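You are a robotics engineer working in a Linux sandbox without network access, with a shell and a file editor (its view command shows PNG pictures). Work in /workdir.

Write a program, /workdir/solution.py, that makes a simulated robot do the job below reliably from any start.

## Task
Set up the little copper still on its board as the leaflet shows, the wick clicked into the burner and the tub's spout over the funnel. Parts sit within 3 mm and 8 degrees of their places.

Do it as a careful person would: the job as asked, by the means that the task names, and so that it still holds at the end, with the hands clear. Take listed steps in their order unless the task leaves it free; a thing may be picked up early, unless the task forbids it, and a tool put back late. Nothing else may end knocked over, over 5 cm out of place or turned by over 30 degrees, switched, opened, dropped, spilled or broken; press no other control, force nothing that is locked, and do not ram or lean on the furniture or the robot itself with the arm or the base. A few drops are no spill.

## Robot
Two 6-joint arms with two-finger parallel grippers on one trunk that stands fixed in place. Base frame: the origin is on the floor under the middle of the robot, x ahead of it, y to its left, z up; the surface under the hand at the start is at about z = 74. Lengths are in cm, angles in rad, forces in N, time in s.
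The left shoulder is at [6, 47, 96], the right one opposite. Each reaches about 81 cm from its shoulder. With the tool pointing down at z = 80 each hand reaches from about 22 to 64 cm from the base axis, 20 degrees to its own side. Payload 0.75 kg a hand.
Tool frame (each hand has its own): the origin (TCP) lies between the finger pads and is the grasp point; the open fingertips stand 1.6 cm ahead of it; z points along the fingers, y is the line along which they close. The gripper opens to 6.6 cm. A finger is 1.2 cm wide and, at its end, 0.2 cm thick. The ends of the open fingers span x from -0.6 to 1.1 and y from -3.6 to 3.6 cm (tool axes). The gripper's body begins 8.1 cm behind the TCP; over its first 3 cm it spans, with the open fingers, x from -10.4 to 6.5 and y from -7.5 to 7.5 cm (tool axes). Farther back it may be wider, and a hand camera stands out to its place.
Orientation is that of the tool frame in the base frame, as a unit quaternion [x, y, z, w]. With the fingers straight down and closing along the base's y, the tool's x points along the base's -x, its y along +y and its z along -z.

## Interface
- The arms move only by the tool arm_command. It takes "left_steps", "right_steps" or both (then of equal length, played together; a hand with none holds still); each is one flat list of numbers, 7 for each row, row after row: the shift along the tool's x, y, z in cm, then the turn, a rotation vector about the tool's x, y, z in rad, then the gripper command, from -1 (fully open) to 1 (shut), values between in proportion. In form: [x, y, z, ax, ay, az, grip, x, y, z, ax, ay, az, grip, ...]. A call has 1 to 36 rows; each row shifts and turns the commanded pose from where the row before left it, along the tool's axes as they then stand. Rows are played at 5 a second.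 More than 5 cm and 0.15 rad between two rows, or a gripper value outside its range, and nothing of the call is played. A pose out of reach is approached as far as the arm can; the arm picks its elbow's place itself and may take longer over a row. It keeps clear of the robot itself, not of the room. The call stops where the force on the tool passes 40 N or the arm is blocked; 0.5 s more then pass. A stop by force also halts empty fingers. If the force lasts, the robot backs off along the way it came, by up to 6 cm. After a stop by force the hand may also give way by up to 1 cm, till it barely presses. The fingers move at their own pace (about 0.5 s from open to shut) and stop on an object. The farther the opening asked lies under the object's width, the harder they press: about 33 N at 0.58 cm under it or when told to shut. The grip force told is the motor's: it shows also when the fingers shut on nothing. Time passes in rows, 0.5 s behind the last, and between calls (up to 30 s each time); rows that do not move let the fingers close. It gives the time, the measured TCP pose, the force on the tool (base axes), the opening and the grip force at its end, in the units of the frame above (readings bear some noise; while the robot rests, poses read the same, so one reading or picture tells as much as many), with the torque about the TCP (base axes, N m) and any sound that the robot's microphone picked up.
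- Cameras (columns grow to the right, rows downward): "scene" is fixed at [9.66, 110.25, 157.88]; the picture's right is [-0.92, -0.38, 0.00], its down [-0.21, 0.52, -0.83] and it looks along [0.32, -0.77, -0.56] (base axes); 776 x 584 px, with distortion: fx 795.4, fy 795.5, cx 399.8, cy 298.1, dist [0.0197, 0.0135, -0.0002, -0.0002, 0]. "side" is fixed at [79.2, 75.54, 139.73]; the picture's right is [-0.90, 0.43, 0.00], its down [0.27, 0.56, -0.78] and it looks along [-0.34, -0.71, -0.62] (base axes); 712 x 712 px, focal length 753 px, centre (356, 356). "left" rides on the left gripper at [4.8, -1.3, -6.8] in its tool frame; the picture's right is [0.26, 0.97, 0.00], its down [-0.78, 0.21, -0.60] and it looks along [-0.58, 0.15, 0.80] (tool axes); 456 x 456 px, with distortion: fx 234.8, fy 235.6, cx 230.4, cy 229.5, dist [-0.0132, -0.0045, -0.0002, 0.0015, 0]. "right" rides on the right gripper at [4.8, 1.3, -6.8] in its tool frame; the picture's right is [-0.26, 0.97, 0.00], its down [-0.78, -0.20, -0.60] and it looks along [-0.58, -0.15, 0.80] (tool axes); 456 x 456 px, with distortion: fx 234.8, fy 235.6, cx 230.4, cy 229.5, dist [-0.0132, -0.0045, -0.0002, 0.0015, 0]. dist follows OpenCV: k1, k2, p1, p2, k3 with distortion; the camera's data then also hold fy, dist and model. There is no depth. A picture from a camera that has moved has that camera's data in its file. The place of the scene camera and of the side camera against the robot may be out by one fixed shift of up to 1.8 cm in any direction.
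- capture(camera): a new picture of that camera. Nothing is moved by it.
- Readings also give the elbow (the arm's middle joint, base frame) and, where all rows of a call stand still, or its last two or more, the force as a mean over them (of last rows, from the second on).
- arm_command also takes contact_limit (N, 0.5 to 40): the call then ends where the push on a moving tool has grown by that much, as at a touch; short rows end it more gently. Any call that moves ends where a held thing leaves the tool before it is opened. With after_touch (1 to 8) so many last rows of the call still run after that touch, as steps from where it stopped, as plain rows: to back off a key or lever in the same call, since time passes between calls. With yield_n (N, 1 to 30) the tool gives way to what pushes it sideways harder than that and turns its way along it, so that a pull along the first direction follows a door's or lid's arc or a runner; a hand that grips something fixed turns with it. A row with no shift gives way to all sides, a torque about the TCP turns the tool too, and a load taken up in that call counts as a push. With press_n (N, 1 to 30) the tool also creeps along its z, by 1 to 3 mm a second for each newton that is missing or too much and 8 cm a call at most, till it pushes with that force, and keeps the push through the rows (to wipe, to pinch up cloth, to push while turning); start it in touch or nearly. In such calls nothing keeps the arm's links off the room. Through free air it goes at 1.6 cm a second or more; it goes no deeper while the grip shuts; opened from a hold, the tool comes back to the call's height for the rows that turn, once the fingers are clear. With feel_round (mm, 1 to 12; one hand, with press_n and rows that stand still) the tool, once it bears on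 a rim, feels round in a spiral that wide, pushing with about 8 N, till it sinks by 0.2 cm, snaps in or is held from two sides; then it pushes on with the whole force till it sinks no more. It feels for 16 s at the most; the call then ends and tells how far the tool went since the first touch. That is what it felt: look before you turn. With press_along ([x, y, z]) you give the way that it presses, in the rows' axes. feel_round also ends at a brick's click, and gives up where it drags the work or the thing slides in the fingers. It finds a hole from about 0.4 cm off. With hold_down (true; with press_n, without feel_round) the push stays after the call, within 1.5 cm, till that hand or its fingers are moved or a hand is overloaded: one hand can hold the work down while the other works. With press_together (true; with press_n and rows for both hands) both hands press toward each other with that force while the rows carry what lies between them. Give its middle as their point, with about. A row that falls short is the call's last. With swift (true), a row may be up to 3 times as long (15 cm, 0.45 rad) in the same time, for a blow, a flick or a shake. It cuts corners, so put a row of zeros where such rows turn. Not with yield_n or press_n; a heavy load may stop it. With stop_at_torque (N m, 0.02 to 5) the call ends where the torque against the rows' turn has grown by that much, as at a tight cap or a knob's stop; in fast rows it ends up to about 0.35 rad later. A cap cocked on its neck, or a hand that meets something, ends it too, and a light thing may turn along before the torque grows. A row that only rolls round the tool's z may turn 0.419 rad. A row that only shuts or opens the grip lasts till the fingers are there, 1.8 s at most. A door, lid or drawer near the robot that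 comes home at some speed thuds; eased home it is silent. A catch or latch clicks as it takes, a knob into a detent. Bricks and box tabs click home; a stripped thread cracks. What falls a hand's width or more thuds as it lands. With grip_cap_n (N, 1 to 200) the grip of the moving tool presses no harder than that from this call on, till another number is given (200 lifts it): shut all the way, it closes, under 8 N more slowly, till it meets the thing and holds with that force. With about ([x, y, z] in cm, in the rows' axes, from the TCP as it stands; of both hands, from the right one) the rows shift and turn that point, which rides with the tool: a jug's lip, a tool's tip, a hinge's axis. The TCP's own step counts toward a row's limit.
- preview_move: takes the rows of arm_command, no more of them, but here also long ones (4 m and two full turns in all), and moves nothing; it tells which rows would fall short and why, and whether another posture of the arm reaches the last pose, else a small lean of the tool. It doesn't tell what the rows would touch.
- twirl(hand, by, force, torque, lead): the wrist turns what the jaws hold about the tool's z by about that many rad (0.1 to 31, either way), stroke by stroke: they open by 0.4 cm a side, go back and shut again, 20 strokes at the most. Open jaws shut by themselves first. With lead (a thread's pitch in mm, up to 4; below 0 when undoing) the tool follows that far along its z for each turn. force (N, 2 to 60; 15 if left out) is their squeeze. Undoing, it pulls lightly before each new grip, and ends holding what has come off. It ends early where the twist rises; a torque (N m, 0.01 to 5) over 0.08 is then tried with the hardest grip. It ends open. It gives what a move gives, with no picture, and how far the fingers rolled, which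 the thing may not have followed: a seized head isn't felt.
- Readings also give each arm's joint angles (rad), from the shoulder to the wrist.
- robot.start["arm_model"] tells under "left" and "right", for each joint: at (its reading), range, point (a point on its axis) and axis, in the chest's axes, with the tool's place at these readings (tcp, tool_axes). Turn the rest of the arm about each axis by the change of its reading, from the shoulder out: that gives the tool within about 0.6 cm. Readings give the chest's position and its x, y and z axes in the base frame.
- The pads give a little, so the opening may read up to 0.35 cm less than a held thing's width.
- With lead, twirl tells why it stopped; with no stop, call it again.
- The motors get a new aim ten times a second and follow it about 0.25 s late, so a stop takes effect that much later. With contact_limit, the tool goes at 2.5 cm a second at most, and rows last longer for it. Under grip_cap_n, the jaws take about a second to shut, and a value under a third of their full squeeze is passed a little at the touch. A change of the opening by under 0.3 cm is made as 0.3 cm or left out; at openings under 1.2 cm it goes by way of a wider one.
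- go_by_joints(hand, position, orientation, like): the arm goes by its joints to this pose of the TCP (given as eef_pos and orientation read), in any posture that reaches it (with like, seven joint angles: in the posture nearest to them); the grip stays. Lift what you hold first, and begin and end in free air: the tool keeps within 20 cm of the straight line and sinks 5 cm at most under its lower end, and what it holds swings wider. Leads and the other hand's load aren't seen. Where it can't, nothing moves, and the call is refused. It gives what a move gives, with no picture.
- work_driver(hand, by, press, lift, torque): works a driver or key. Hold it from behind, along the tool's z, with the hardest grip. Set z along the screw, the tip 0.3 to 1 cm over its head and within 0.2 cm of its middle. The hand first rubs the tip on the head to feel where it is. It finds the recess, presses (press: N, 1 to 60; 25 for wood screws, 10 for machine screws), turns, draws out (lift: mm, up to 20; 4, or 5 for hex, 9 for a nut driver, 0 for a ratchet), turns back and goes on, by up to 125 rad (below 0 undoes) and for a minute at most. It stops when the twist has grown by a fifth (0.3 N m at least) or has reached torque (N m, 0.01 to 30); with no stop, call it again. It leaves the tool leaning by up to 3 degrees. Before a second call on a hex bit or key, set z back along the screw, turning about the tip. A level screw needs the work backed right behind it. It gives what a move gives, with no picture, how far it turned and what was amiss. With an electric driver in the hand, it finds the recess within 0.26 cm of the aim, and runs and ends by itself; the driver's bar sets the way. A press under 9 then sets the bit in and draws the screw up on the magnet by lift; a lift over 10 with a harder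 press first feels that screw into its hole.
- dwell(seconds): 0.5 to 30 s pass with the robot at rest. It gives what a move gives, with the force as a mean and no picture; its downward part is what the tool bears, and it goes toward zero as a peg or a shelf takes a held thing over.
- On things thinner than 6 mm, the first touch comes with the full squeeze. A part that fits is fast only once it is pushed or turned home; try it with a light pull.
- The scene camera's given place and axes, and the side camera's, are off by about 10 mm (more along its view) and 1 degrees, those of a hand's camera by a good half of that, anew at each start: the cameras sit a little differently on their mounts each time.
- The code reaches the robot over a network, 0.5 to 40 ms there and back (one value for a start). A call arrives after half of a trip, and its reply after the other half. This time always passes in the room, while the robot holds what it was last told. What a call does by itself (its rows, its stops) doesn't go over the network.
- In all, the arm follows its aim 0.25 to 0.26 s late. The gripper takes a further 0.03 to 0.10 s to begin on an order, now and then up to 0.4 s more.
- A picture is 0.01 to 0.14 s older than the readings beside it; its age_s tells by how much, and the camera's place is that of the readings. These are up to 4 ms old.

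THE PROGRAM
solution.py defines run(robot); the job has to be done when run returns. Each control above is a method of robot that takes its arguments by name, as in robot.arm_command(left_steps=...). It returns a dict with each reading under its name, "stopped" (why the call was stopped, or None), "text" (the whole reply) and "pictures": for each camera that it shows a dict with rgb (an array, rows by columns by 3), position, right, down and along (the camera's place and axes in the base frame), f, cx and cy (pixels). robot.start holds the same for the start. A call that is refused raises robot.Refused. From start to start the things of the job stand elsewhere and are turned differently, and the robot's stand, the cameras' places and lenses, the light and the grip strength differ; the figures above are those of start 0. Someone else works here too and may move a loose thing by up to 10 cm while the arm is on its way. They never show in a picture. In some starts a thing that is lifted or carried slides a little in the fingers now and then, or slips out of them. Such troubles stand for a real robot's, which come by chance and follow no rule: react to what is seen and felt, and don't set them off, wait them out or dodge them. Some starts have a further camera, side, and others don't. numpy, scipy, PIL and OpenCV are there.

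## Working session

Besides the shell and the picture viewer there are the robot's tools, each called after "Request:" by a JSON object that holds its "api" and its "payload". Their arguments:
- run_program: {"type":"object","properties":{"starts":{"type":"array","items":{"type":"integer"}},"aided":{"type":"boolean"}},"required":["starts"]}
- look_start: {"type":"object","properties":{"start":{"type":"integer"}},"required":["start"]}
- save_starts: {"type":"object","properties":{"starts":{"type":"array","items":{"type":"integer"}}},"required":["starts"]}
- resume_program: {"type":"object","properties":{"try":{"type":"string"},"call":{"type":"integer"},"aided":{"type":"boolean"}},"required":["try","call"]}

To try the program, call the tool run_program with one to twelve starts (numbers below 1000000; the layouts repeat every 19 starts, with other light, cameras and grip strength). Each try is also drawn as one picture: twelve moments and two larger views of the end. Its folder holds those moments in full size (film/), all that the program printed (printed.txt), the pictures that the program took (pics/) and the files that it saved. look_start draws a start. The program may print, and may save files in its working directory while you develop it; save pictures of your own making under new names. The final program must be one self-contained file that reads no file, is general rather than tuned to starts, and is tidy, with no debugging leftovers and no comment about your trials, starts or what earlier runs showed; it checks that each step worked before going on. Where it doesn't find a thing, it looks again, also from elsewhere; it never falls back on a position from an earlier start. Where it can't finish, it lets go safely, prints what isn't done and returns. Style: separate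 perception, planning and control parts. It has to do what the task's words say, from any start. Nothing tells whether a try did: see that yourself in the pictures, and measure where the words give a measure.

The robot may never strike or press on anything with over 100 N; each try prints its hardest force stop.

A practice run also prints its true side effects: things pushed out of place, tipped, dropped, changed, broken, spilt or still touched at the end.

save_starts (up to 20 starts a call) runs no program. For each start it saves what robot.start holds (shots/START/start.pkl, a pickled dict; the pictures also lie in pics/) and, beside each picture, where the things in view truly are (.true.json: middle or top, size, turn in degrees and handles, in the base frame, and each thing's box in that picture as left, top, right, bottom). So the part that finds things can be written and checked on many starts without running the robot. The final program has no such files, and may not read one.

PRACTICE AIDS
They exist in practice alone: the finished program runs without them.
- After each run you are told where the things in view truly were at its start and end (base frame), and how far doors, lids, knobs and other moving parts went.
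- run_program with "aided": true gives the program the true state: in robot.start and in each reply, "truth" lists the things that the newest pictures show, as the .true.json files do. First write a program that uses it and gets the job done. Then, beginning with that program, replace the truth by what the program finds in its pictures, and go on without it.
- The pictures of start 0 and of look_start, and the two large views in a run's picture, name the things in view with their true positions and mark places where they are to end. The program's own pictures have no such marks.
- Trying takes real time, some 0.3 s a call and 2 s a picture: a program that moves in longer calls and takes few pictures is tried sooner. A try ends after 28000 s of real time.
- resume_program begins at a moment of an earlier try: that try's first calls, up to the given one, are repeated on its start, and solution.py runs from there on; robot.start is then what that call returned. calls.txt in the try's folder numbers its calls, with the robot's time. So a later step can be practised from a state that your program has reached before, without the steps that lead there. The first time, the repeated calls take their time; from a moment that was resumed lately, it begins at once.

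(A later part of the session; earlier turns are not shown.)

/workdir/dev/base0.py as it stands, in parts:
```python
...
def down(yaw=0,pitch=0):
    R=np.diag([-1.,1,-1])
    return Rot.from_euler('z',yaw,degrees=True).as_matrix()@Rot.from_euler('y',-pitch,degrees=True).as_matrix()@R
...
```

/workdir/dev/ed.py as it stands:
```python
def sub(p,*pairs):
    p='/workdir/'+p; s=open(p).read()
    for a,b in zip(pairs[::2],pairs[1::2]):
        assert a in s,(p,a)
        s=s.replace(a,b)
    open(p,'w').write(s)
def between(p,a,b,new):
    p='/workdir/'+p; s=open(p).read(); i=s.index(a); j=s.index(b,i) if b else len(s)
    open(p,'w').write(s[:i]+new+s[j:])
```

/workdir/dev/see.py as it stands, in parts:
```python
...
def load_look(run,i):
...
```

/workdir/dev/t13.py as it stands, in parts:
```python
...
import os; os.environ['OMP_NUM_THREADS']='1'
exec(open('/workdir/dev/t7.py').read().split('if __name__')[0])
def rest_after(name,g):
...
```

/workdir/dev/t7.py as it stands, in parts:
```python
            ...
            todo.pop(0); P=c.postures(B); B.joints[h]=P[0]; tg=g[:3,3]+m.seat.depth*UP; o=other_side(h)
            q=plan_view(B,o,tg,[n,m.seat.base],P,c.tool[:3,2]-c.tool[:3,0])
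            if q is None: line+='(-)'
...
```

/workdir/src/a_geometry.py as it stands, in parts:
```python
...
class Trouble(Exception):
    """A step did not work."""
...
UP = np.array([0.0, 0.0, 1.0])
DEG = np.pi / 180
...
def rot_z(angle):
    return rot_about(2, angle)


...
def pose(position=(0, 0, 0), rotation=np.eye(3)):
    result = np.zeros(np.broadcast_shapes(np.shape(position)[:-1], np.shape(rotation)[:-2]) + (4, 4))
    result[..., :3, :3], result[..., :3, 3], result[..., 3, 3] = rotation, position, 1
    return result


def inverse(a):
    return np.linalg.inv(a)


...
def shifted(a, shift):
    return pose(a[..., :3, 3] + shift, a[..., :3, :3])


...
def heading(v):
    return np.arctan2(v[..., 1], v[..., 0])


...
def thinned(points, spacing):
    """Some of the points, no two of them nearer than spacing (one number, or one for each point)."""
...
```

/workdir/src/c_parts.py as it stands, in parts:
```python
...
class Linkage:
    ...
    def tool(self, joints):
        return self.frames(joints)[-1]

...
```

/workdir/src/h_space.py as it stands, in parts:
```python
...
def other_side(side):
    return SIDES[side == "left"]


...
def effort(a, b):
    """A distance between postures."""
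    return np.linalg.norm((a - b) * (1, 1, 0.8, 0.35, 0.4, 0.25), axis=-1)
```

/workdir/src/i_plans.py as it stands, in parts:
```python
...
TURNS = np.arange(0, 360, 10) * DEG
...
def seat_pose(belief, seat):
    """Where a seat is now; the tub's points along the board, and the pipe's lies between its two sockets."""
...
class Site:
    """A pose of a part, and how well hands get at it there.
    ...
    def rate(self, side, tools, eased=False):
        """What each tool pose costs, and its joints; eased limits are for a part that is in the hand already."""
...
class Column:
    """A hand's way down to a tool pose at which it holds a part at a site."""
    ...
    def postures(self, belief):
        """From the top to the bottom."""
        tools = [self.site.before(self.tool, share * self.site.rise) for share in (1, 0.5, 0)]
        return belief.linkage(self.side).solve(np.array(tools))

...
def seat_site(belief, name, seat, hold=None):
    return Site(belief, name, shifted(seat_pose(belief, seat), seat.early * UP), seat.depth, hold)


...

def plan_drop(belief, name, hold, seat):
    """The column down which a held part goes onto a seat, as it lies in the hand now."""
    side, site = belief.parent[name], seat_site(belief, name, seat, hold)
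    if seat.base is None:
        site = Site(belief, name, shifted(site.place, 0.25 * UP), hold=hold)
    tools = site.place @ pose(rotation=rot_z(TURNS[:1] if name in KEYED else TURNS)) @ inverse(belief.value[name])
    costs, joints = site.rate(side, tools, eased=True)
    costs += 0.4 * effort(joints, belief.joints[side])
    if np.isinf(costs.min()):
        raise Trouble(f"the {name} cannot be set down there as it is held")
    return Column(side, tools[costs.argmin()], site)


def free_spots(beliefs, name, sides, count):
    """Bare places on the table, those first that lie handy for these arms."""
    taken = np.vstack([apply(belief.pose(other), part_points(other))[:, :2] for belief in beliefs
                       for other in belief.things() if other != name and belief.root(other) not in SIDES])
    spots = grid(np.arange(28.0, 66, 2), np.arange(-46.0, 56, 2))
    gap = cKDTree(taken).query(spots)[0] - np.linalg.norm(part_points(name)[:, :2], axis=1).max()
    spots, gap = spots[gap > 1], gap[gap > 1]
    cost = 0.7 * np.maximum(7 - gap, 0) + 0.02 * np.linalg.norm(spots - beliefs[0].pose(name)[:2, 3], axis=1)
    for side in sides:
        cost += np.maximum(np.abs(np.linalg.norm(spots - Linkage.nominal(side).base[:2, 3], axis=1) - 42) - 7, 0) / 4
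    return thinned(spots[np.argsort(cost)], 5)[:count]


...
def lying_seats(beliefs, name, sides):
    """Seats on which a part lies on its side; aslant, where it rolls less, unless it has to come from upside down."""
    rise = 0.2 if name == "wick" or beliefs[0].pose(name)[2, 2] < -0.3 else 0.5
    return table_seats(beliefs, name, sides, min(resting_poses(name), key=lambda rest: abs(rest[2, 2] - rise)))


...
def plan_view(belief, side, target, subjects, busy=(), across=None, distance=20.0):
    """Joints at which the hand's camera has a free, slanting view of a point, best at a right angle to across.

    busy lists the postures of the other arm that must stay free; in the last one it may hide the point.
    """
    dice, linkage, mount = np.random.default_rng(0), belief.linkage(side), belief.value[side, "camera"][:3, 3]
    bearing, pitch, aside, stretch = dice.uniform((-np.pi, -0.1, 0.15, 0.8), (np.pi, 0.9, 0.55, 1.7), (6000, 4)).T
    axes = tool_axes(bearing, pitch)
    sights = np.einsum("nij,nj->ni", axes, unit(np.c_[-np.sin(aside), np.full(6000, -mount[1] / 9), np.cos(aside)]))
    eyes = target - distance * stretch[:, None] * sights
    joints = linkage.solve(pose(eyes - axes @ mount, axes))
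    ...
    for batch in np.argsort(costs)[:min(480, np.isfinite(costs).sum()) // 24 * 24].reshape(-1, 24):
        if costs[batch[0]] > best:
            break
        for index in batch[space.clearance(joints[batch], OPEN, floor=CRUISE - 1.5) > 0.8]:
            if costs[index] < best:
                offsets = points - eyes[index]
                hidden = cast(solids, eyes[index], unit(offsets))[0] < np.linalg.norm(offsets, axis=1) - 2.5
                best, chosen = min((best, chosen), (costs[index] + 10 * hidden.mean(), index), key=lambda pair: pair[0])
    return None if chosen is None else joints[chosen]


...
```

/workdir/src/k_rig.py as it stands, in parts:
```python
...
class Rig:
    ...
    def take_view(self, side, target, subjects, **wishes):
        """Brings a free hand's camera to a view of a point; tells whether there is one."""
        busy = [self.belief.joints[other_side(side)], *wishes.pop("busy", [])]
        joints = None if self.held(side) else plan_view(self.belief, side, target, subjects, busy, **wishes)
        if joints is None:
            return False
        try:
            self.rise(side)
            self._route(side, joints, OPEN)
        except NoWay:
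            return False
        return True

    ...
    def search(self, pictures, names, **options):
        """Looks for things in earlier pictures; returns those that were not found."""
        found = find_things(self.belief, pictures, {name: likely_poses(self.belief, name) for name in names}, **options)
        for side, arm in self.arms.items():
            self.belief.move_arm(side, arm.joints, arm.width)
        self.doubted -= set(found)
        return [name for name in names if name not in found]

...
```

```bash
cd /workdir && python - <<'E'
exec(open('dev/ed.py').read())
sub('src/i_plans.py','''    rise = 0.2 if name == "wick" or beliefs[0].pose(name)[2, 2] < -0.3 else 0.5
''','''    rise = 0.5 if name in ("funnel", "thermometer") and beliefs[0].pose(name)[2, 2] > -0.3 else 0.2
''','''    """Seats on which a part lies on its side; aslant, where it rolls less, unless it has to come from upside down."""''',
'''    """Seats on which a part lies on its side; the top-heavy ones lie aslant, unless they come from upside down."""''')
between('src/i_plans.py','def plan_drop(','def free_spots(','''def drop_columns(belief, name, hold, seat):
    """The columns down which a held part can go onto a seat as it lies in the hand now, and their costs; best first."""
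    side, site = belief.parent[name], seat_site(belief, name, seat, hold)
    if seat.base is None:
        site = Site(belief, name, shifted(site.place, 0.25 * UP), hold=hold)
    turns = TURNS[:1] if name in KEYED else TURNS
    tools = site.place @ pose(rotation=rot_z(turns)) @ inverse(belief.value[name])
    costs, joints = site.rate(side, tools, eased=True)
    costs += 0.4 * effort(joints, belief.joints[side])
    if np.isinf(costs.min()):
        raise Trouble(f"the {name} cannot be set down there as it is held")
    order = np.argsort(costs)[:np.isfinite(costs).sum()]
    kept = order[np.isin(order, thinned(np.c_[np.cos(turns), np.sin(turns), 1e-4 * np.arange(len(turns))][order], 0.4)[:, 2].__mul__(1e4).round())]
    return [(costs[index], Column(side, tools[index], site)) for index in kept]


def plan_drop(belief, name, hold, seat):
    return drop_columns(belief, name, hold, seat)[0][1]


def watch_wishes(belief, column, seat):
    """What the other hand's camera is asked to see while a part goes down a column."""
    return dict(target=seat_pose(belief, seat)[:3, 3] + seat.depth * UP, subjects=[column.site.name, seat.base],
                busy=column.postures(belief), across=column.tool[:3, 2] - column.tool[:3, 0])


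def plan_watched_drop(belief, name, hold, seat):
    """The column to a seat that suits both the hand that holds the part and the camera that watches it."""
    least, chosen = np.inf, None
    for cost, column in drop_columns(belief, name, hold, seat)[:5 if seat.base else 1]:
        if cost + 2.5 < least:
            view = plan_view(belief, other_side(column.side), **watch_wishes(belief, column, seat))[0] if seat.base else 0
            if cost + min(view, 9) < least:
                least, chosen = cost + min(view, 9), column
    return chosen


''')
sub('src/i_plans.py','''    return None if chosen is None else joints[chosen]
''','''    return best, None if chosen is None else joints[chosen]
''','''    """Joints at which the hand's camera has a free, slanting view of a point, best at a right angle to across.
''','''    """The cost and the joints of a free, slanting view of a point, best at a right angle to across.
''')
sub('src/k_rig.py','plan_view(self.belief, side, target, subjects, busy, **wishes)','plan_view(self.belief, side, target, subjects, busy, **wishes)[1]')
sub('dev/t7.py','c.tool[:3,2]-c.tool[:3,0])','c.tool[:3,2]-c.tool[:3,0])[1]')
E
grep -n "def thinned" -A12 src/a_geometry.py
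cat > dev/t17.py <<'E'
exec(open('/workdir/dev/see.py').read().split("if __name__")[0])
import re
for run in sys.argv[1:]:
  L=open(f'/workdir/runs/{run}/log.txt').read().split('\n'); last=None
  for l in L:
    m=re.search(r' L(\d+) ',l)
    if m: last=int(m.group(1))
    m=re.search(r' place (\w+) seat\((\w+) ',l)
    if m and m.group(2)==SEATS[m.group(1)].base:
        n=m.group(1); B=load_look(run,last)[1]; seat=SEATS[n]; t=time.time()
        if B.parent[n] not in SIDES: continue
        print(run,n,' '.join('b%d %.1f+%.1f'%(heading(-c.tool[:3,0])/DEG,k,plan_view(B,other_side(c.side),**watch_wishes(B,c,seat))[0]) for k,c in drop_columns(B,n,HOLDS[n],seat)[:5]),'%.1fs'%(time.time()-t),flush=True)
E
python dev/t17.py 043_start15 043_start9
```

```text
133:def thinned(points, spacing):
134-    """Some of the points, no two of them nearer than spacing (one number, or one for each point)."""
135-    near = cKDTree(points).query_ball_point(points, spacing)
136-    keep = np.ones(len(points), bool)
137-    for index, others in enumerate(near):
138-        if keep[index]:
139-            keep[[other for other in others if other > index]] = False
140-    return points[keep]
043_start15 burner b-20 2.6+6.0 b-50 2.6+5.5 b9 2.7+5.7 b-80 2.8+4.7 b39 2.9+5.7 1.6s
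043_start15 wick b58 4.7+17.5 b-122 4.7+4.8 b28 5.0+8.2 b-92 5.1+2.9 b-1 6.0+3.4 0.3s
043_start15 wick b56 5.1+17.2 b16 5.6+5.8 b-112 5.7+4.6 b-82 6.2+2.6 b-13 8.5+3.0 0.2s
043_start15 trivet b-31 0.5+5.6 b-61 0.6+5.6 b-1 0.6+5.1 b28 0.8+7.3 b-91 0.8+6.4 0.3s
043_start15 boiler b-32 0.2+0.9 b-2 0.3+1.4 b-62 0.4+1.6 b27 0.6+2.9 b-92 0.6+3.3 0.1s
043_start15 sieve b-24 0.3+2.0 b5 0.3+2.8 b-54 0.5+1.7 b35 0.6+4.6 b-84 0.8+2.5 0.1s
043_start15 helmet b-31 0.4+1.2 b-61 0.4+1.8 b-1 0.4+1.4 b-91 0.6+3.5 b28 0.7+3.3 0.1s
043_start15 flask b39 0.6+4.9 b69 0.8+4.1 b9 3.0+8.2 b99 3.4+4.4 1.0s
043_start15 funnel b-38 0.6+3.5 b-68 0.7+4.0 b-8 0.7+3.8 b-98 1.0+4.0 b22 1.2+4.0 1.2s
043_start15 pillar b60 2.9+2.9 0.2s
043_start15 tub b17 1.5+3.2 0.1s
043_start15 coil b58 3.7+2.4 0.2s
043_start15 pipe b-50 0.5+1.2 0.0s
043_start15 thermometer b-41 0.9+3.1 b-11 1.0+4.4 b-71 1.1+2.6 b-101 1.2+3.6 b18 1.2+5.3 0.1s
043_start9 burner b-36 3.1+5.1 b-66 3.2+4.7 b-6 3.3+5.5 b-96 3.6+4.4 b23 4.8+7.3 1.2s
043_start9 wick b-94 3.6+2.2 b5 3.6+2.4 b-64 4.9+2.4 b-24 5.0+2.4 0.5s
043_start9 trivet b-54 0.4+inf b-84 0.6+6.6 b-24 0.7+5.8 b-114 0.9+6.1 b-144 2.1+5.7 1.5s
043_start9 boiler b-48 0.3+2.5 b-18 0.5+1.9 b-78 0.5+2.1 b11 1.9+2.1 b-108 2.6+2.3 0.5s
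043_start9 sieve b-46 0.6+2.6 b-16 0.8+3.0 b-76 0.8+2.5 b-106 3.2+3.3 b13 3.7+3.6 0.7s
043_start9 helmet b-46 0.4+1.7 b-16 0.6+1.5 b-76 0.6+1.3 b13 3.6+1.7 b-106 3.7+2.0 0.3s
043_start9 flask b43 0.4+4.3 b13 0.5+4.6 b73 0.5+3.6 b-16 0.7+5.8 b103 0.7+4.3 0.7s
043_start9 funnel b36 0.3+4.6 b6 0.4+5.3 b66 0.5+3.8 b-23 0.7+6.2 b96 0.8+3.9 0.9s
043_start9 pillar b63 0.3+1.5 b23 0.3+3.6 b93 0.5+1.4 b-6 0.6+7.1 b123 1.0+2.4 0.7s
043_start9 tub b10 0.8+2.6 0.2s
043_start9 coil b44 0.8+2.6 b74 1.0+2.9 b14 1.0+2.7 b104 3.2+3.8 b-15 4.4+3.3 0.7s
043_start9 pipe b-32 1.2+0.9 0.0s
043_start9 thermometer b44 1.3+3.1 b74 3.8+2.6 b13 5.6+3.6 0.5s
```

```bash
cd /workdir && wc -l src/*.py && cat src/i_plans.py
```

```text
   140 src/a_geometry.py
   177 src/b_shapes.py
   262 src/c_parts.py
   167 src/d_picture.py
   146 src/e_belief.py
   159 src/f_tracker.py
   273 src/g_finder.py
   138 src/h_space.py
   467 src/i_plans.py
   136 src/j_arm.py
   162 src/k_rig.py
   232 src/l_skills.py
   130 src/m_job.py
  2589 total

# =====================================================================================
# Planning: how to hold a part, where to set it down on the way, and from where to look
# =====================================================================================

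HOVER = 2.5
PITCHES = np.multiply.outer([1, -1], [0.1, 10, 20, 28, 36, 44, 52, 60, 75, 90, 105, 120, 133, 145, 160]).ravel() * DEG
TURNS = np.arange(0, 360, 10) * DEG
FAIR_COST = 6.5


def seat_pose(belief, seat):
    """Where a seat is now; the tub's points along the board, and the pipe's lies between its two sockets."""
    place = belief.pose(seat.base) @ seat.place
    if seat is SEATS["tub"]:
        return pose(place[:3, 3], belief.pose("board")[:3, :3])
    if seat is SEATS["pipe"]:
        short, long = apply(belief.pose("helmet"), (0, 0, 2.51)), apply(belief.pose("coil"), (0, 0, 7.21))
        return pose((short + long) / 2, rot_z(heading(long - short)))
    return place


def misplacement(name, goal, place):
    """The shift and the turn that would bring a part to a goal; a round part may be turned anyhow about its axis."""
    if name in KEYED:
        return difference(goal, place)
    return np.r_[goal[:3, 3] - place[:3, 3], rot_log(rot_onto(goal[:3, 2], place[:3, 2]))]


def seat_error(belief, name, seat):
    return misplacement(name, seat_pose(belief, seat), belief.pose(name))


def sits_on(belief, name, seat):
    error = seat_error(belief, name, seat)
    return (np.linalg.norm(error[:2]) < 0.35 and -0.35 - seat.early < error[2] < 0.35
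            and np.linalg.norm(error[3:]) < 6 * DEG)


def likely_poses(belief, name):
    """Where a lost thing may well be: in the holder, where it was last seen, or on its seat if it was lost there."""
    poses = [belief.pose("holder") @ IN_HOLDER[name]] if name in IN_HOLDER else []
    if name in belief.shape:
        poses.append(belief.pose(name))
        if name in SEATS and np.linalg.norm(seat_error(belief, name, SEATS[name])[:2]) < 2:
            poses.append(seat_pose(belief, SEATS[name]))
    return poses


def foreseen(belief, name):
    """The belief as it will be when this part's turn has come."""
    belief = belief.branch()
    for earlier, seat in takewhile(lambda item: item[0] != name, SEATS.items()):
        belief.add_thing(earlier, seat_pose(belief, seat))
    return belief


def pull_to_plan(belief, name):
    """A small shift from a part's seat toward its place on the board, so that the seats' play does not add up."""
    offset = (seat_pose(foreseen(belief, name), SEATS[name]) - seat_pose(belief, SEATS[name]))[:3, 3] * (1, 1, 0)
    return unit(offset) * min(0.5 * np.linalg.norm(offset), 0.05)


class Site:
    """A pose of a part, and how well hands get at it there.

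    depth is how far the part sits in its base, and rise is how far over the site a hand starts its way down.
    """

    def __init__(self, belief, name, place, depth=0.0, hold=None):
        self.name, self.place, self.belief, self.hold = name, place, belief.branch(), hold or HOLDS[name]
        self.belief.add_thing(name, place)
        self.opening = self.hold.release_opening if depth else self.hold.approach_opening
        self.way = place[:3, 2] if self.hold.wall else UP
        self.rise = max(CRUISE - apply(place, part_points(name))[:, 2].min(), depth + HOVER + 1) + HOVER * (1 - self.way[2])

    def before(self, tools, distance):
        """Tool poses on the way to these: a hand comes from above, but gets at a wall along the part's axis."""
        return shifted(tools, min(distance, HOVER) * self.way + max(distance - HOVER, 0) * UP)

    def rate(self, side, tools, eased=False):
        """What each tool pose costs, and its joints; eased limits are for a part that is in the hand already."""
        space = Space(self.belief, side, skip=[self.name])
        levels = [space.linkage.solve(self.before(tools, distance)) for distance in (0, self.rise / 2, self.rise)]
        room = space.linkage.room(np.array(levels)).min(0)
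        fair = ((space.linkage.room(np.array(levels), eased).min(0) > 0.03) & (np.abs(levels[0] - levels[2]).max(1) < 1.3)
                & (tools[:, 2, 2] < -0.3) & (np.abs(tools[:, 2, 1]) < 0.55 + 0.15 * eased))
        spare, least = np.where(fair, 1.0, -1.0), -0.1 * eased
        checks = [(space, joints) for joints in levels]
        if not upright(self.place) and not eased:
            checks += [(Space(self.belief, side), space.linkage.solve(self.before(tools, gap))) for gap in (1.2, 2.5, 4.5)]
        for space, joints in checks:
            free = spare > least
            if free.any():
                spare[free] = np.minimum(spare[free], space.clearance(joints[free], self.opening))
        lean = np.arctan2(-tools[:, 2, 0], -tools[:, 2, 2])
        stretch = np.maximum(1.15 - np.minimum(levels[0][:, 2], levels[2][:, 2]), 0)
        cost = (6 * np.maximum(0.45 - spare, 0) + 12 * np.maximum(0.28 - room, 0) + (1 + 3 * (self.name in KEYED)) * stretch
                + 8 * np.abs(tools[:, 2, 1]) + 0.15 * (levels[0][:, 3] ** 2 + levels[0][:, 5] ** 2)
                + ((lean - self.hold.lean) / 0.6) ** 2)
        return np.where(spare > least, cost, np.inf), levels[0]

    @cached_property
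    def grips(self):
        """Tool poses by pitch, wall and bearing; then their costs and their joints, for each hand.

        A grip moves a little toward the fingertips where these would touch the table.
        """
        tools = self.place @ part_grips(self.hold)
        tips = apply(tools, grid((-0.31, 0.69), (-self.opening / 2, self.opening / 2), [1.6]))[..., 2].min(-1)
        tools[..., 2, 3] += np.clip(TABLE + 0.22 - tips, 0, 0.15 if self.name == "wick" else 0.45)
        costs, joints = zip(*[self.rate(side, tools.reshape(-1, 4, 4)) for side in SIDES])
        costs = np.reshape(costs, (2, *tools.shape[:3])) + grip_costs(self.name, self.hold)
        for failed in self.belief.failed_grips.get(self.name, ()):
            costs += 0.8 * (np.linalg.norm((tools - failed)[..., :3, :] * (1, 1, 1, 0.1), axis=(-1, -2)) < 0.6)
        return tools, costs, np.reshape(joints, (*costs.shape, 6))

    @property
    def least_cost(self):
        return self.grips[1].min()

    @property
    def best_side(self):
        return SIDES[self.grips[1].reshape(2, -1).min(1).argmin()]


@dataclass
class Column:
    """A hand's way down to a tool pose at which it holds a part at a site."""
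    side: str
    tool: np.ndarray
    site: Site

    def postures(self, belief):
        """From the top to the bottom."""
        tools = [self.site.before(self.tool, share * self.site.rise) for share in (1, 0.5, 0)]
        return belief.linkage(self.side).solve(np.array(tools))

    def tool_now(self, belief):
        """The tool pose for the same hold on the part as it is now believed to be."""
        name, planned = self.site.name, self.site.place
        return nudged(planned, misplacement(name, belief.pose(name), planned)) @ inverse(planned) @ self.tool


def seat_site(belief, name, seat, hold=None):
    return Site(belief, name, shifted(seat_pose(belief, seat), seat.early * UP), seat.depth, hold)


@cache
def part_grips(hold):
    """Tool poses in a part's frame: by pitch, by skew or by the wall that is taken, and by bearing."""
    pitch, wall, skew, bearing = grid(PITCHES, (-1, 1) if hold.wall else (0,), hold.skews, TURNS).T
    axes = rot_z(bearing) @ rot_about(0, skew) @ tool_axes(0, pitch)
    height = hold.tip + hold.reach * np.abs(np.cos(pitch)) + 0.5 * np.abs(np.sin(pitch))
    contact = (hold.x, 0, 0) + np.outer(height, UP) + hold.radius * wall[:, None] * axes[..., 1]
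    return pose(contact - axes @ (0.19, 0, 1.6 - hold.reach), axes).reshape(len(PITCHES), -1, len(TURNS), 4, 4)


@cache
def grip_costs(name, hold):
    """A skewed grip costs a little; one in which the hand does not keep clear of the part itself is ruled out."""
    grips = part_grips(hold)
    points, signs, pads = hand_points("left")
    points = apply(grips.reshape(-1, 4, 4), points + np.outer(signs, (0, hold.width / 2 + 0.3, 0)))
    near = np.linalg.norm(points, axis=-1) < 13
    gaps = np.full(near.shape, np.inf)
    gaps[near] = distance_to(SHAPES[name], points[near])
    skew = np.arcsin(np.clip(grips[..., 2, 1], -1, 1))
    return np.where((gaps > pads).all(1).reshape(skew.shape), np.abs(np.sin(2 * skew)) + 0.5 * np.abs(skew), np.inf)


def best_transfer(start, goal):
    """The cost and the column of the cheapest grip that suits both sites; a round part may turn on the way."""
    (tools, first, joints), (_, second, later) = start.grips, goal.grips
    costs = first[..., None] + second[..., None, :] + 0.4 * effort(joints[..., None, :], later[..., None, :, :])
    if start.name in KEYED:
        costs = np.where(np.eye(len(TURNS), dtype=bool), costs, np.inf)
    side, *grip, _ = np.unravel_index(costs.argmin(), costs.shape)
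    return costs.min(), Column(SIDES[side], tools[tuple(grip)], start)


def plan_press(belief):
    """The column down which the fingertips come onto the wick's collar, astride of its thin top."""
    site = Site(belief, "wick", belief.pose("wick"), hold=WICK_ASTRIDE)
    tools, costs, _ = site.grips
    if np.isinf(costs.min()):
        raise Trouble("no hand can press the wick")
    side, *grip = np.unravel_index(costs.argmin(), costs.shape)
    return Column(SIDES[side], tools[tuple(grip)], site)


def drop_columns(belief, name, hold, seat):
    """The columns down which a held part can go onto a seat as it lies in the hand now, and their costs; best first."""
    side, site = belief.parent[name], seat_site(belief, name, seat, hold)
    if seat.base is None:
        site = Site(belief, name, shifted(site.place, 0.25 * UP), hold=hold)
    turns = TURNS[:1] if name in KEYED else TURNS
    tools = site.place @ pose(rotation=rot_z(turns)) @ inverse(belief.value[name])
    costs, joints = site.rate(side, tools, eased=True)
    costs += 0.4 * effort(joints, belief.joints[side])
    if np.isinf(costs.min()):
        raise Trouble(f"the {name} cannot be set down there as it is held")
    order = np.argsort(costs)[:np.isfinite(costs).sum()]
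    kept = order[np.isin(order, thinned(np.c_[np.cos(turns), np.sin(turns), 1e-4 * np.arange(len(turns))][order], 0.4)[:, 2].__mul__(1e4).round())]
    return [(costs[index], Column(side, tools[index], site)) for index in kept]


def plan_drop(belief, name, hold, seat):
    return drop_columns(belief, name, hold, seat)[0][1]


def watch_wishes(belief, column, seat):
    """What the other hand's camera is asked to see while a part goes down a column."""
    return dict(target=seat_pose(belief, seat)[:3, 3] + seat.depth * UP, subjects=[column.site.name, seat.base],
                busy=column.postures(belief), across=column.tool[:3, 2] - column.tool[:3, 0])


def plan_watched_drop(belief, name, hold, seat):
    """The column to a seat that suits both the hand that holds the part and the camera that watches it."""
    least, chosen = np.inf, None
    for cost, column in drop_columns(belief, name, hold, seat)[:5 if seat.base else 1]:
        if cost + 2.5 < least:
            view = plan_view(belief, other_side(column.side), **watch_wishes(belief, column, seat))[0] if seat.base else 0
            if cost + min(view, 9) < least:
                least, chosen = cost + min(view, 9), column
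    return chosen


def free_spots(beliefs, name, sides, count):
    """Bare places on the table, those first that lie handy for these arms."""
    taken = np.vstack([apply(belief.pose(other), part_points(other))[:, :2] for belief in beliefs
                       for other in belief.things() if other != name and belief.root(other) not in SIDES])
    spots = grid(np.arange(28.0, 66, 2), np.arange(-46.0, 56, 2))
    gap = cKDTree(taken).query(spots)[0] - np.linalg.norm(part_points(name)[:, :2], axis=1).max()
    spots, gap = spots[gap > 1], gap[gap > 1]
    cost = 0.7 * np.maximum(7 - gap, 0) + 0.02 * np.linalg.norm(spots - beliefs[0].pose(name)[:2, 3], axis=1)
    for side in sides:
        cost += np.maximum(np.abs(np.linalg.norm(spots - Linkage.nominal(side).base[:2, 3], axis=1) - 42) - 7, 0) / 4
    return thinned(spots[np.argsort(cost)], 5)[:count]


def table_seats(beliefs, name, sides, attitude):
    """Free places on the table for a part that is tilted like this, turned every way about the upright."""
    turns = TURNS[:1] if upright(attitude) and name not in KEYED else TURNS[::4]
    rest = on_table(name, attitude[None, :3, :3])[0]
    return [Seat(None, pose((*spot, 0), rot_z(turn)) @ rest) for spot in free_spots(beliefs, name, sides, 8) for turn in turns]


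def standing_seats(beliefs, name, sides):
    """Seats on which a part can wait upright."""
    if name == "pipe":
        return [seat for seat in PIPE_ASKEW if all(has_room(belief, name, seat) for belief in beliefs)]
    post = [THERMOMETER_POST] * (name == "thermometer" and not sits_on(beliefs[0], name, THERMOMETER_POST))
    return [] if name == "wick" else post + table_seats(beliefs, name, sides, pose())


def lying_seats(beliefs, name, sides):
    """Seats on which a part lies on its side; the top-heavy ones lie aslant, unless they come from upside down."""
    rise = 0.5 if name in ("funnel", "thermometer") and beliefs[0].pose(name)[2, 2] > -0.3 else 0.2
    return table_seats(beliefs, name, sides, min(resting_poses(name), key=lambda rest: abs(rest[2, 2] - rise)))


def has_room(belief, name, seat):
    points = apply(seat_pose(belief, seat), part_points(name))
    obstacles = Space(belief, "left", skip=[name, seat.base]).obstacles
    return points[:, 0].min() > 26 and spare_room(points[None], np.ones(len(points)), obstacles)[0] > 0


def plan_refuge(belief, name, hold, blind=False):
    """A free place for a held part: standing, lying, or just as it hangs in the hand, which is all that works blind."""
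    where = [belief], name, [belief.parent[name]]
    for seat in ([] if blind else standing_seats(*where) + lying_seats(*where)) + table_seats(*where, belief.pose(name)):
        with suppress(Trouble):
            plan_drop(belief, name, hold, seat)
            return seat
    raise Trouble(f"there is no place to set the {name} down")


@dataclass
class Move:
    """A part is taken at the foot of a column, and brought to a seat."""
    name: str
    column: Column
    seat: Seat


def present_site(belief, name):
    """Where a part is now; a small one that lies awkwardly is taken anyhow."""
    site = Site(belief, name, belief.pose(name))
    if name in ANYHOW and site.least_cost > (3 if name == "wick" else 2 * FAIR_COST) and not upright(site.place):
        return Site(belief, name, site.place, hold=ANYHOW[name])
    return site


def best_stop(start, goals, seats, then, to_beat, suits=lambda site: True):
    """The move to that one of the seats from which the part gets on to a goal most easily, if it beats a cost."""
    belief, name, move = start.belief, start.name, None
    for seat in seats if np.isfinite(start.least_cost) else ():
        later = seat_site(then, name, seat)
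        second = min(best_transfer(later, goal)[0] for goal in goals)
        if 1 + second < to_beat:
            stop = seat_site(belief, name, seat, start.hold)
            first, column = best_transfer(start, stop)
            if 1 + first < to_beat and suits(stop):
                to_beat, move = 1 + max(first, second), Move(name, column, seat)
        if to_beat < FAIR_COST - 1:
            break
    return move


def plan_stopover(belief, then, name, to_beat, suits=lambda site: True):
    """A move to a place from which the part gets to its own seat more easily, once things stand as in then."""
    start, goal = present_site(belief, name), seat_site(then, name, SEATS[name])
    where = [belief, then], name, {start.best_side, goal.best_side}
    seats = standing_seats(*where) + ([] if start.place[2, 2] > 0.9 else lying_seats(*where))
    return best_stop(start, [goal], seats, then, to_beat, suits)


def first_stop(start, seats):
    """The move to the first of these seats that the part can be brought to."""
    for seat in seats if np.isfinite(start.least_cost) else ():
        cost, column = best_transfer(start, seat_site(start.belief, start.name, seat))
        if cost < 2 * FAIR_COST:
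            return Move(start.name, column, seat)
    return None


def plan_righting(belief, name):
    """A move that gets a fallen part onto its foot, if need be aslant, or lays it so that the next move can.

    Failing that, the part is only fetched to a handier place.
    """
    start = present_site(belief, name)
    where = [belief], name, [start.best_side]
    seats = standing_seats(*where)[:18]
    if name in ROCKS_UPRIGHT:
        seats += table_seats(*where, pose(rotation=rot_y(20 * DEG)))[:27]
    move = first_stop(start, seats)
    if move is None and seats:
        move = best_stop(start, [seat_site(belief, name, seat) for seat in seats], lying_seats(*where), belief, np.inf)
    handier = takewhile(lambda seat: np.linalg.norm((seat.place - start.place)[:2, 3]) > 4, table_seats(*where, start.place))
    return move or first_stop(start, handier)


def plan_unblocking(belief, name, others):
    """A move for one of the other parts that keeps the hands from this one."""
    def freed(belief):
        return present_site(belief, name).least_cost < 5

    for other in sorted(others, key=lambda other: np.linalg.norm(belief.pose(other) - belief.pose(name), axis=0)[3])[:3]:
        without = belief.branch()
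        without.forget(other)
        if freed(without) and not freed(belief):
            move = plan_stopover(belief, foreseen(belief, other), other, np.inf, lambda site: freed(site.belief))
            if move:
                return move
    return None


def plan_detour(belief, then, name, cost):
    """A move to a stop that beats the cost of the direct way; a fallen part that has none is righted first."""
    move = plan_stopover(belief, then, name, cost) if cost > FAIR_COST else None
    if move is None and np.isinf(cost) and not upright(belief.pose(name)):
        return plan_righting(belief, name)
    return move


def plan_clearing(belief, names):
    """A move for one of these later parts, if it has fallen over or if the growing still would wall it in."""
    for name in (name for name in names if name != "wick"):
        then, move = foreseen(belief, name), None
        later = Site(then, name, belief.pose(name))
        if not upright(later.place):
            move = plan_detour(belief, then, name, best_transfer(later, seat_site(then, name, SEATS[name]))[0])
        elif name != "pipe" and np.linalg.norm(later.place[:2, 3] - belief.pose("board")[:2, 3]) < 30:
            if later.least_cost > 3.5 and later.least_cost > Site(belief, name, later.place).least_cost + 1.5:
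                move = plan_stopover(belief, then, name, later.least_cost + 2)
        if move:
            return move
    return None


def plan_move(belief, todo):
    """The next move on the way to seating the first of these parts."""
    name, *later = todo
    move = plan_clearing(belief, later)
    if move:
        return move
    cost, column = best_transfer(Site(belief, name, belief.pose(name)), seat_site(belief, name, SEATS[name]))
    move = plan_detour(belief, belief, name, cost)
    if move is None and np.isinf(cost):
        move = plan_unblocking(belief, name, later)
        if move is None:
            raise Trouble(f"no hand can bring the {name} to its place")
    return move or Move(name, column, SEATS[name])


def plan_view(belief, side, target, subjects, busy=(), across=None, distance=20.0):
    """The cost and the joints of a free, slanting view of a point, best at a right angle to across.

    busy lists the postures of the other arm that must stay free; in the last one it may hide the point.
    """
    dice, linkage, mount = np.random.default_rng(0), belief.linkage(side), belief.value[side, "camera"][:3, 3]
    bearing, pitch, aside, stretch = dice.uniform((-np.pi, -0.1, 0.15, 0.8), (np.pi, 0.9, 0.55, 1.7), (6000, 4)).T
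    axes = tool_axes(bearing, pitch)
    sights = np.einsum("nij,nj->ni", axes, unit(np.c_[-np.sin(aside), np.full(6000, -mount[1] / 9), np.cos(aside)]))
    eyes = target - distance * stretch[:, None] * sights
    joints = linkage.solve(pose(eyes - axes @ mount, axes))
    room = linkage.room(joints)
    costs = (6 * (stretch - 0.9) ** 2 + ((np.arcsin(-sights[:, 2]) - 0.55) / 0.3) ** 2 + 8 * np.maximum(0.3 - room, 0)
             + 0.15 * (joints[:, 3] ** 2 + joints[:, 5] ** 2) + 0.5 * effort(joints, belief.joints[side]))
    if across is not None:
        costs += 4 * np.cos(heading(sights) - heading(across)) ** 2
    costs[(room < 0.06) | (eyes[:, 2] < CRUISE + 3)] = np.inf
    space, seen = Space(belief, side, busy), belief.branch()
    if len(busy):
        seen.joints[other_side(side)] = busy[-1]
    solids = [(solid, place @ solid.place) for name, (shape, place) in seen.bodies().items()
              if name not in subjects and name[0] != side for solid in shape]
    points = target + grid(*[(-1.5, 0, 1.5)] * 2, (0, 1))
    best, chosen = np.inf, None
    for batch in np.argsort(costs)[:min(480, np.isfinite(costs).sum()) // 24 * 24].reshape(-1, 24):
        if costs[batch[0]] > best:
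            break
        for index in batch[space.clearance(joints[batch], OPEN, floor=CRUISE - 1.5) > 0.8]:
            if costs[index] < best:
                offsets = points - eyes[index]
                hidden = cast(solids, eyes[index], unit(offsets))[0] < np.linalg.norm(offsets, axis=1) - 2.5
                best, chosen = min((best, chosen), (costs[index] + 10 * hidden.mean(), index), key=lambda pair: pair[0])
    return best, None if chosen is None else joints[chosen]


class Survey:
    """Chooses views from above, each of which shows as much as it can of what has not been seen well."""

    SPOTS = grid(np.arange(26.0, 72, 2.5), np.arange(-47.0, 64, 2.5), [TABLE + 1.5])

    def __init__(self, seed=0):
        self.seen, self.dice = np.zeros(len(self.SPOTS)), np.random.default_rng(seed)

    def sight(self, belief, side):
        """How well the hand's camera sees each spot, from 0 to 1."""
        view = belief.pose((side, "camera"))
        local, rays = apply(inverse(view), self.SPOTS), self.SPOTS - view[:3, 3]
        ranges = np.linalg.norm(rays, axis=1)
        plain = (np.abs(local[:, :2]) < 0.9 * local[:, 2:]).all(1) & (ranges < 60)
        solids = [(solid, place @ solid.place) for name, (shape, place) in belief.bodies().items()
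                  if name != (side, "palm") for solid in shape]
        plain[plain] = cast(solids, view[:3, 3], unit(rays[plain]))[0] > ranges[plain]
        wide = cv2.blur(plain.reshape(len(np.unique(self.SPOTS[:, 0])), -1).astype(float), (3, 3)).ravel()
        return wide ** 3 * np.minimum(40 / ranges, 1) ** 2

    def note(self, belief, side):
        self.seen += self.sight(belief, side)

    def next_view(self, belief, side):
        """The joints and the opening for the next picture, or None."""
        x, y, z, bearing, pitch = self.dice.uniform((32, 4, 100, -0.8, -0.3), (52, 56, 108, 0.8, 0.45), (150, 5)).T
        space, trial = Space(belief, side, [belief.joints[other_side(side)]]), belief.branch()
        postures = space.linkage.solve(pose(np.c_[x, -space.linkage.sign * y, z], tool_axes(bearing, pitch)))
        postures = postures[(space.linkage.room(postures) > 0.05) & (space.clearance(postures, OPEN) > 1.5)][:60]

        def worth(view):
            trial.move_arm(side, *view)
            return self.sight(trial, side) @ np.exp(-1.5 * self.seen) * (1 - 0.1 * effort(view[0], belief.joints[side]))

        return max(zip(postures, self.dice.choice([1.0, 3.5, OPEN], len(postures))), key=worth, default=None)
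```

```bash
cd /workdir && cat src/l_skills.py
```

```text
# =====================================================================================
# Control: taking a part, setting it down and pressing the wick home
# =====================================================================================


class Handler:
    SETTLED = (0.07, 0.07, 0.02, 0.004, 0.004, 0.03)
    ON_TABLE = (0.3, 0.3, 0.02, 0.004, 0.004, 0.05)
    HIGH = 0.25
    RETRIES = [(0, 0, 0), (0.1, 0, 0), (-0.1, 0, 0), (0, 0.1, 0), (0, -0.1, 0)]

    def __init__(self, rig):
        self.rig, self.belief, self.holds = rig, rig.belief, {}

    def inch(self, side, step, tip=(0, 0, 0), tolerance=0.045):
        with self.rig.moving(side) as arm:
            arm.inch(step, tip, tolerance)

    def slide(self, side, shift):
        with self.rig.moving(side) as arm:
            arm.slide(shift)

    def draw_back(self, side, way=UP):
        self.rig.glide(side, shifted(self.belief.pose(side), HOVER * way), 0.12)

    def set_opening(self, side, opening, force=200.0):
        with self.rig.moving(side) as arm:
            arm.set_opening(opening, force)
        self.belief.loosen((side, "slack"), Belief.SLACK)

    def confirm(self, sides, name, must_show=True):
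        """Looks whether a thing, and what it rests on, are where they are believed to be."""
        scores = self.rig.look(sides, [name, self.belief.root(name)])
        shown = [scores[link] for link in self.belief.chain(name) if link in scores]
        if max(shown, default=not must_show) < SURE:
            self.rig.doubted.add(self.belief.root(name))
        if self.belief.root(name) in self.rig.doubted or scores.get(name, 1) < 0.5:
            raise Trouble(f"the {name} is not where it was believed to be")

    def approach(self, column):
        """Brings the open fingers to about a centimetre over their hold, looking all the way."""
        rig, belief, side, site = self.rig, self.belief, column.side, column.site
        rig.travel(side, column.postures(belief), site.hold.approach_opening)
        for height in ((site.rise + HOVER) / 2, HOVER):
            self.confirm([side], site.name, must_show=False)
            if np.linalg.norm(belief.pose(site.name)[:3, 3] - site.place[:3, 3]) > 1.5:
                raise Trouble(f"the {site.name} has moved")
            rig.glide(side, site.before(column.tool_now(belief), height))
        self.confirm([side], site.name)
        for attempt in range(3):
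            step = difference(site.before(column.tool_now(belief), 1.2 - 0.2 * attempt), belief.pose(side))
            if attempt == 0 or np.linalg.norm(step[:2]) > 0.1:
                self.inch(side, step * np.repeat([1, attempt == 0], 3), tolerance=0.08)
                self.confirm([side], site.name)

    def pick(self, column):
        rig, belief, side, name, hold = self.rig, self.belief, column.side, column.site.name, column.site.hold
        if not upright(belief.pose(name)):
            jolt(belief, name, 0.2)
        self.approach(column)
        for _ in range(3):
            gap = (belief.pose(side) - column.tool_now(belief))[:3, 3] @ column.site.way
            if gap > 0.08:
                self.slide(side, -gap * column.site.way)
                rig.look([side], [name])
        self.set_opening(side, 0, hold.force)
        if not -hold.play < rig.arms[side].width - hold.width < 0.3:
            self.set_opening(side, hold.approach_opening)
            rig.doubted.add(name)
            raise Trouble(f"the fingers did not close on the {name} as they should")
        self.holds[side] = hold
        belief.hand_over(name, side)
        jolt(belief, name, 0.1)
        self.draw_back(side)
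        self.check_hold(name, [side], 0.1)
        rig.rise(side, column.site.rise - HOVER)

    def press_wick(self):
        """Pushes on the wick's collar with the fingertips; tells whether it clicked."""
        column = plan_press(self.belief)
        self.approach(column)
        self.set_opening(column.side, WICK_ASTRIDE.width)
        with self.rig.moving(column.side) as arm:
            clicked = arm.press_until_click()
        self.belief.loosen((column.side, "slack"), Belief.SLACK)
        for name in self.belief.chain("wick"):
            jolt(self.belief, name, 0.05)
        return clicked

    def check_hold(self, name, sides, size):
        """Measures how a part lies in the hand, where it may have slid by about size."""
        belief, side = self.belief, self.belief.parent[name]
        hold, width = self.holds[side], self.rig.arms[side].width
        for size in (size, 0.25) if width > hold.width - hold.play - 0.15 else ():
            jolt(belief, name, size)
            scores = self.rig.look(sides, [name])
            pads = apply(inverse(belief.value[name]), grid([0.19], (-width / 2 - 0.08, width / 2 + 0.08), [1.3]))
            seen = scores.get(name, 0) >= SURE and (name != "tub" or scores.get("spout", 1) > 0.6)
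            if seen and distance_to(SHAPES[name], pads).max() < 0.4:
                return
        raise Trouble(f"the {name} has slipped")

    def recover(self, side):
        """Lifts a hand clear after a trouble; a part that it no longer holds properly is given up."""
        rig, name = self.rig, self.rig.held(side)
        if name:
            try:
                self.check_hold(name, [side], 0.25)
            except Trouble:
                self.give_up(name)
        if not rig.held(side) and rig.arms[side].grip == 1:
            self.set_opening(side, rig.arms[side].width + 1.2)
        rig.rise(side)

    def give_up(self, name):
        """Lowers a part that may still be in the fingers onto a free place by touch, and counts it as lost."""
        rig, belief, side = self.rig, self.belief, self.belief.parent[name]
        hold = self.holds[side]
        if rig.arms[side].width > (hold.wall / 3 or min(hold.radius - 0.3, hold.width - hold.play)):
            with suppress(Trouble):
                column = plan_drop(belief, name, hold, plan_refuge(belief, name, hold, blind=True))
                rig.travel(side, column.postures(belief))
                rig.glide(side, shifted(column.tool, 3 * UP))
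            gap = apply(belief.pose(name), part_points(name))[:, 2].min() - TABLE
            with suppress(Trouble), rig.moving(side) as arm:
                arm.slide(-(gap + 0.3) * UP, contact_limit=8)
        belief.add_thing(name, belief.pose(name), np.ones(6))
        rig.doubted.add(name)

    def place(self, name, seat):
        rig, belief, side = self.rig, self.belief, self.belief.parent[name]
        column = plan_drop(belief, name, self.holds[side], seat)
        postures, sides = column.postures(belief), [side]
        rig.travel(side, postures)
        mouth = seat_pose(belief, seat)[:3, 3] + seat.depth * UP
        if seat.base and rig.take_view(other_side(side), mouth, [name, seat.base], busy=postures,
                                       across=column.tool[:3, 2] - column.tool[:3, 0]):
            sides.insert(0, other_side(side))
        if seat.base:
            self.confirm(sides, seat.base)
        self.check_hold(name, sides, 0.1)
        pull = pull_to_plan(belief, name) if seat is SEATS[name] else np.zeros(3)
        for bias in (pull, *np.array(self.RETRIES)):
            if self.insert(name, seat, sides, bias):
                return self.release(name, seat, sides, column.site)
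        raise Trouble(f"the {name} does not go into its place")

    def lacking(self, name, seat, goal):
        """The shift that would bring a held part to an offset from its seat."""
        return seat_error(self.belief, name, seat)[:3] + goal

    def steer(self, name, seat, sides, goal, turn=False):
        """Brings a held part to an offset from its seat, through free air, and looks."""
        belief, side = self.belief, self.belief.parent[name]
        step = seat_error(belief, name, seat) + np.r_[goal, 0, 0, 0]
        step[3:] *= turn and np.linalg.norm(step[3:]) > (0.008 if name == "pipe" else 0.015)
        tool = nudged(belief.pose(name), step) @ inverse(belief.value[name])
        if goal[2] > seat.depth + 2:
            self.rig.glide(side, tool)
        else:
            move = difference(tool, belief.pose(side)) * np.repeat([1, step[3:].any()], 3)
            self.inch(side, move, belief.value[name][:3, 3], 0.1 if turn else 0.045)
        jolt(belief, name, 0.02)
        self.rig.look(sides, [name])

    def lower(self, name, seat, sides, goal, caught=False):
        """Lowers a held part toward an offset from its seat, where it may touch, and looks.

        A part that has caught on a rim is led a little past the middle, to make up for the joints' friction.
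        """
        belief, side = self.belief, self.belief.parent[name]
        shift = self.lacking(name, seat, goal)
        if caught:
            shift = np.r_[shift[:2] + min(np.linalg.norm(shift[:2]), 0.08) * unit(shift[:2]), 0.6 * shift[2]]
        self.slide(side, shift if caught or np.linalg.norm(shift[:2]) > 0.12 else shift * UP)
        jolt(belief, name, 0.06)
        belief.loosen((side, "slack"), 0.5 * Belief.SLACK)
        for support in belief.chain(seat.base):
            jolt(belief, support, 0.02)
        self.rig.look(sides, [name])

    def insert(self, name, seat, sides, bias):
        """Lines a part up over its seat and lowers it; tells whether it went in."""
        self.steer(name, seat, sides, bias + (seat.depth + HOVER) * UP, turn=True)
        self.steer(name, seat, sides, bias + (seat.depth + 1.3) * UP, turn=True)
        for tolerance in (0.055, 0.06, 0.065, 0.07, 0.08):
            gap = -self.lacking(name, seat, 0)[2] - seat.depth
            self.steer(name, seat, sides, bias + (seat.depth + (min(gap, 0.8) if gap > 0.45 else 0.8)) * UP)
            if np.linalg.norm(self.lacking(name, seat, bias)[:2]) < (tolerance if seat.base else 0.3):
                break
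        if seat.base is None:
            return self.touch_down(name, seat, sides)
        end = seat.early or -0.15
        for height in [*np.arange(seat.depth - 0.5, end + 0.4, -1.5), end]:
            for attempt in range(3):
                self.lower(name, seat, sides, bias + height * UP, caught=attempt > 0)
                if -self.lacking(name, seat, 0)[2] < max(height, 0) + (0.8 if end < height < seat.depth - 1 else self.HIGH):
                    break
            else:
                return False
        return True

    def touch_down(self, name, seat, sides):
        """Lowers a part onto the table until it sinks no more."""
        self.lower(name, seat, sides, -0.15 * UP)
        for _ in range(5):
            height = -self.lacking(name, seat, 0)[2]
            self.lower(name, seat, sides, (height - 0.35) * UP)
            if height + self.lacking(name, seat, 0)[2] < 0.12:
                return height < 0.8
        return False

    def release(self, name, seat, sides, site):
        belief, side = self.belief, self.belief.parent[name]
        belief.hand_over(name, seat.base)
        self.set_opening(side, self.holds[side].release_opening)
        belief.shake(name, (0.1, 0.1, 0.1 + seat.early / 2, 0.025, 0.025, 0.025))
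        self.rig.look(sides, [name])
        self.draw_back(side, site.way)
        jolt(belief, name, 0.05)
        self.confirm(sides, name)
        self.rig.rise(side, site.rise - HOVER)
        self.settle(name, seat)

    def settle(self, name, seat):
        """Checks that a part sits on its seat, and tells the belief that it rests there."""
        belief, error = self.belief, seat_error(self.belief, name, seat) * (0, 0, not seat.early, 1, 1, 0)
        if not (sits_on(belief, name, seat) if seat.base else np.linalg.norm(error * (1, 1, 1, 3, 3, 3)) < 0.8):
            belief.hand_over(name, None)
            raise Trouble(f"the {name} does not sit in its place")
        belief.add_thing(name, nudged(belief.pose(name), error), self.SETTLED if seat.base else self.ON_TABLE, seat.base)
```

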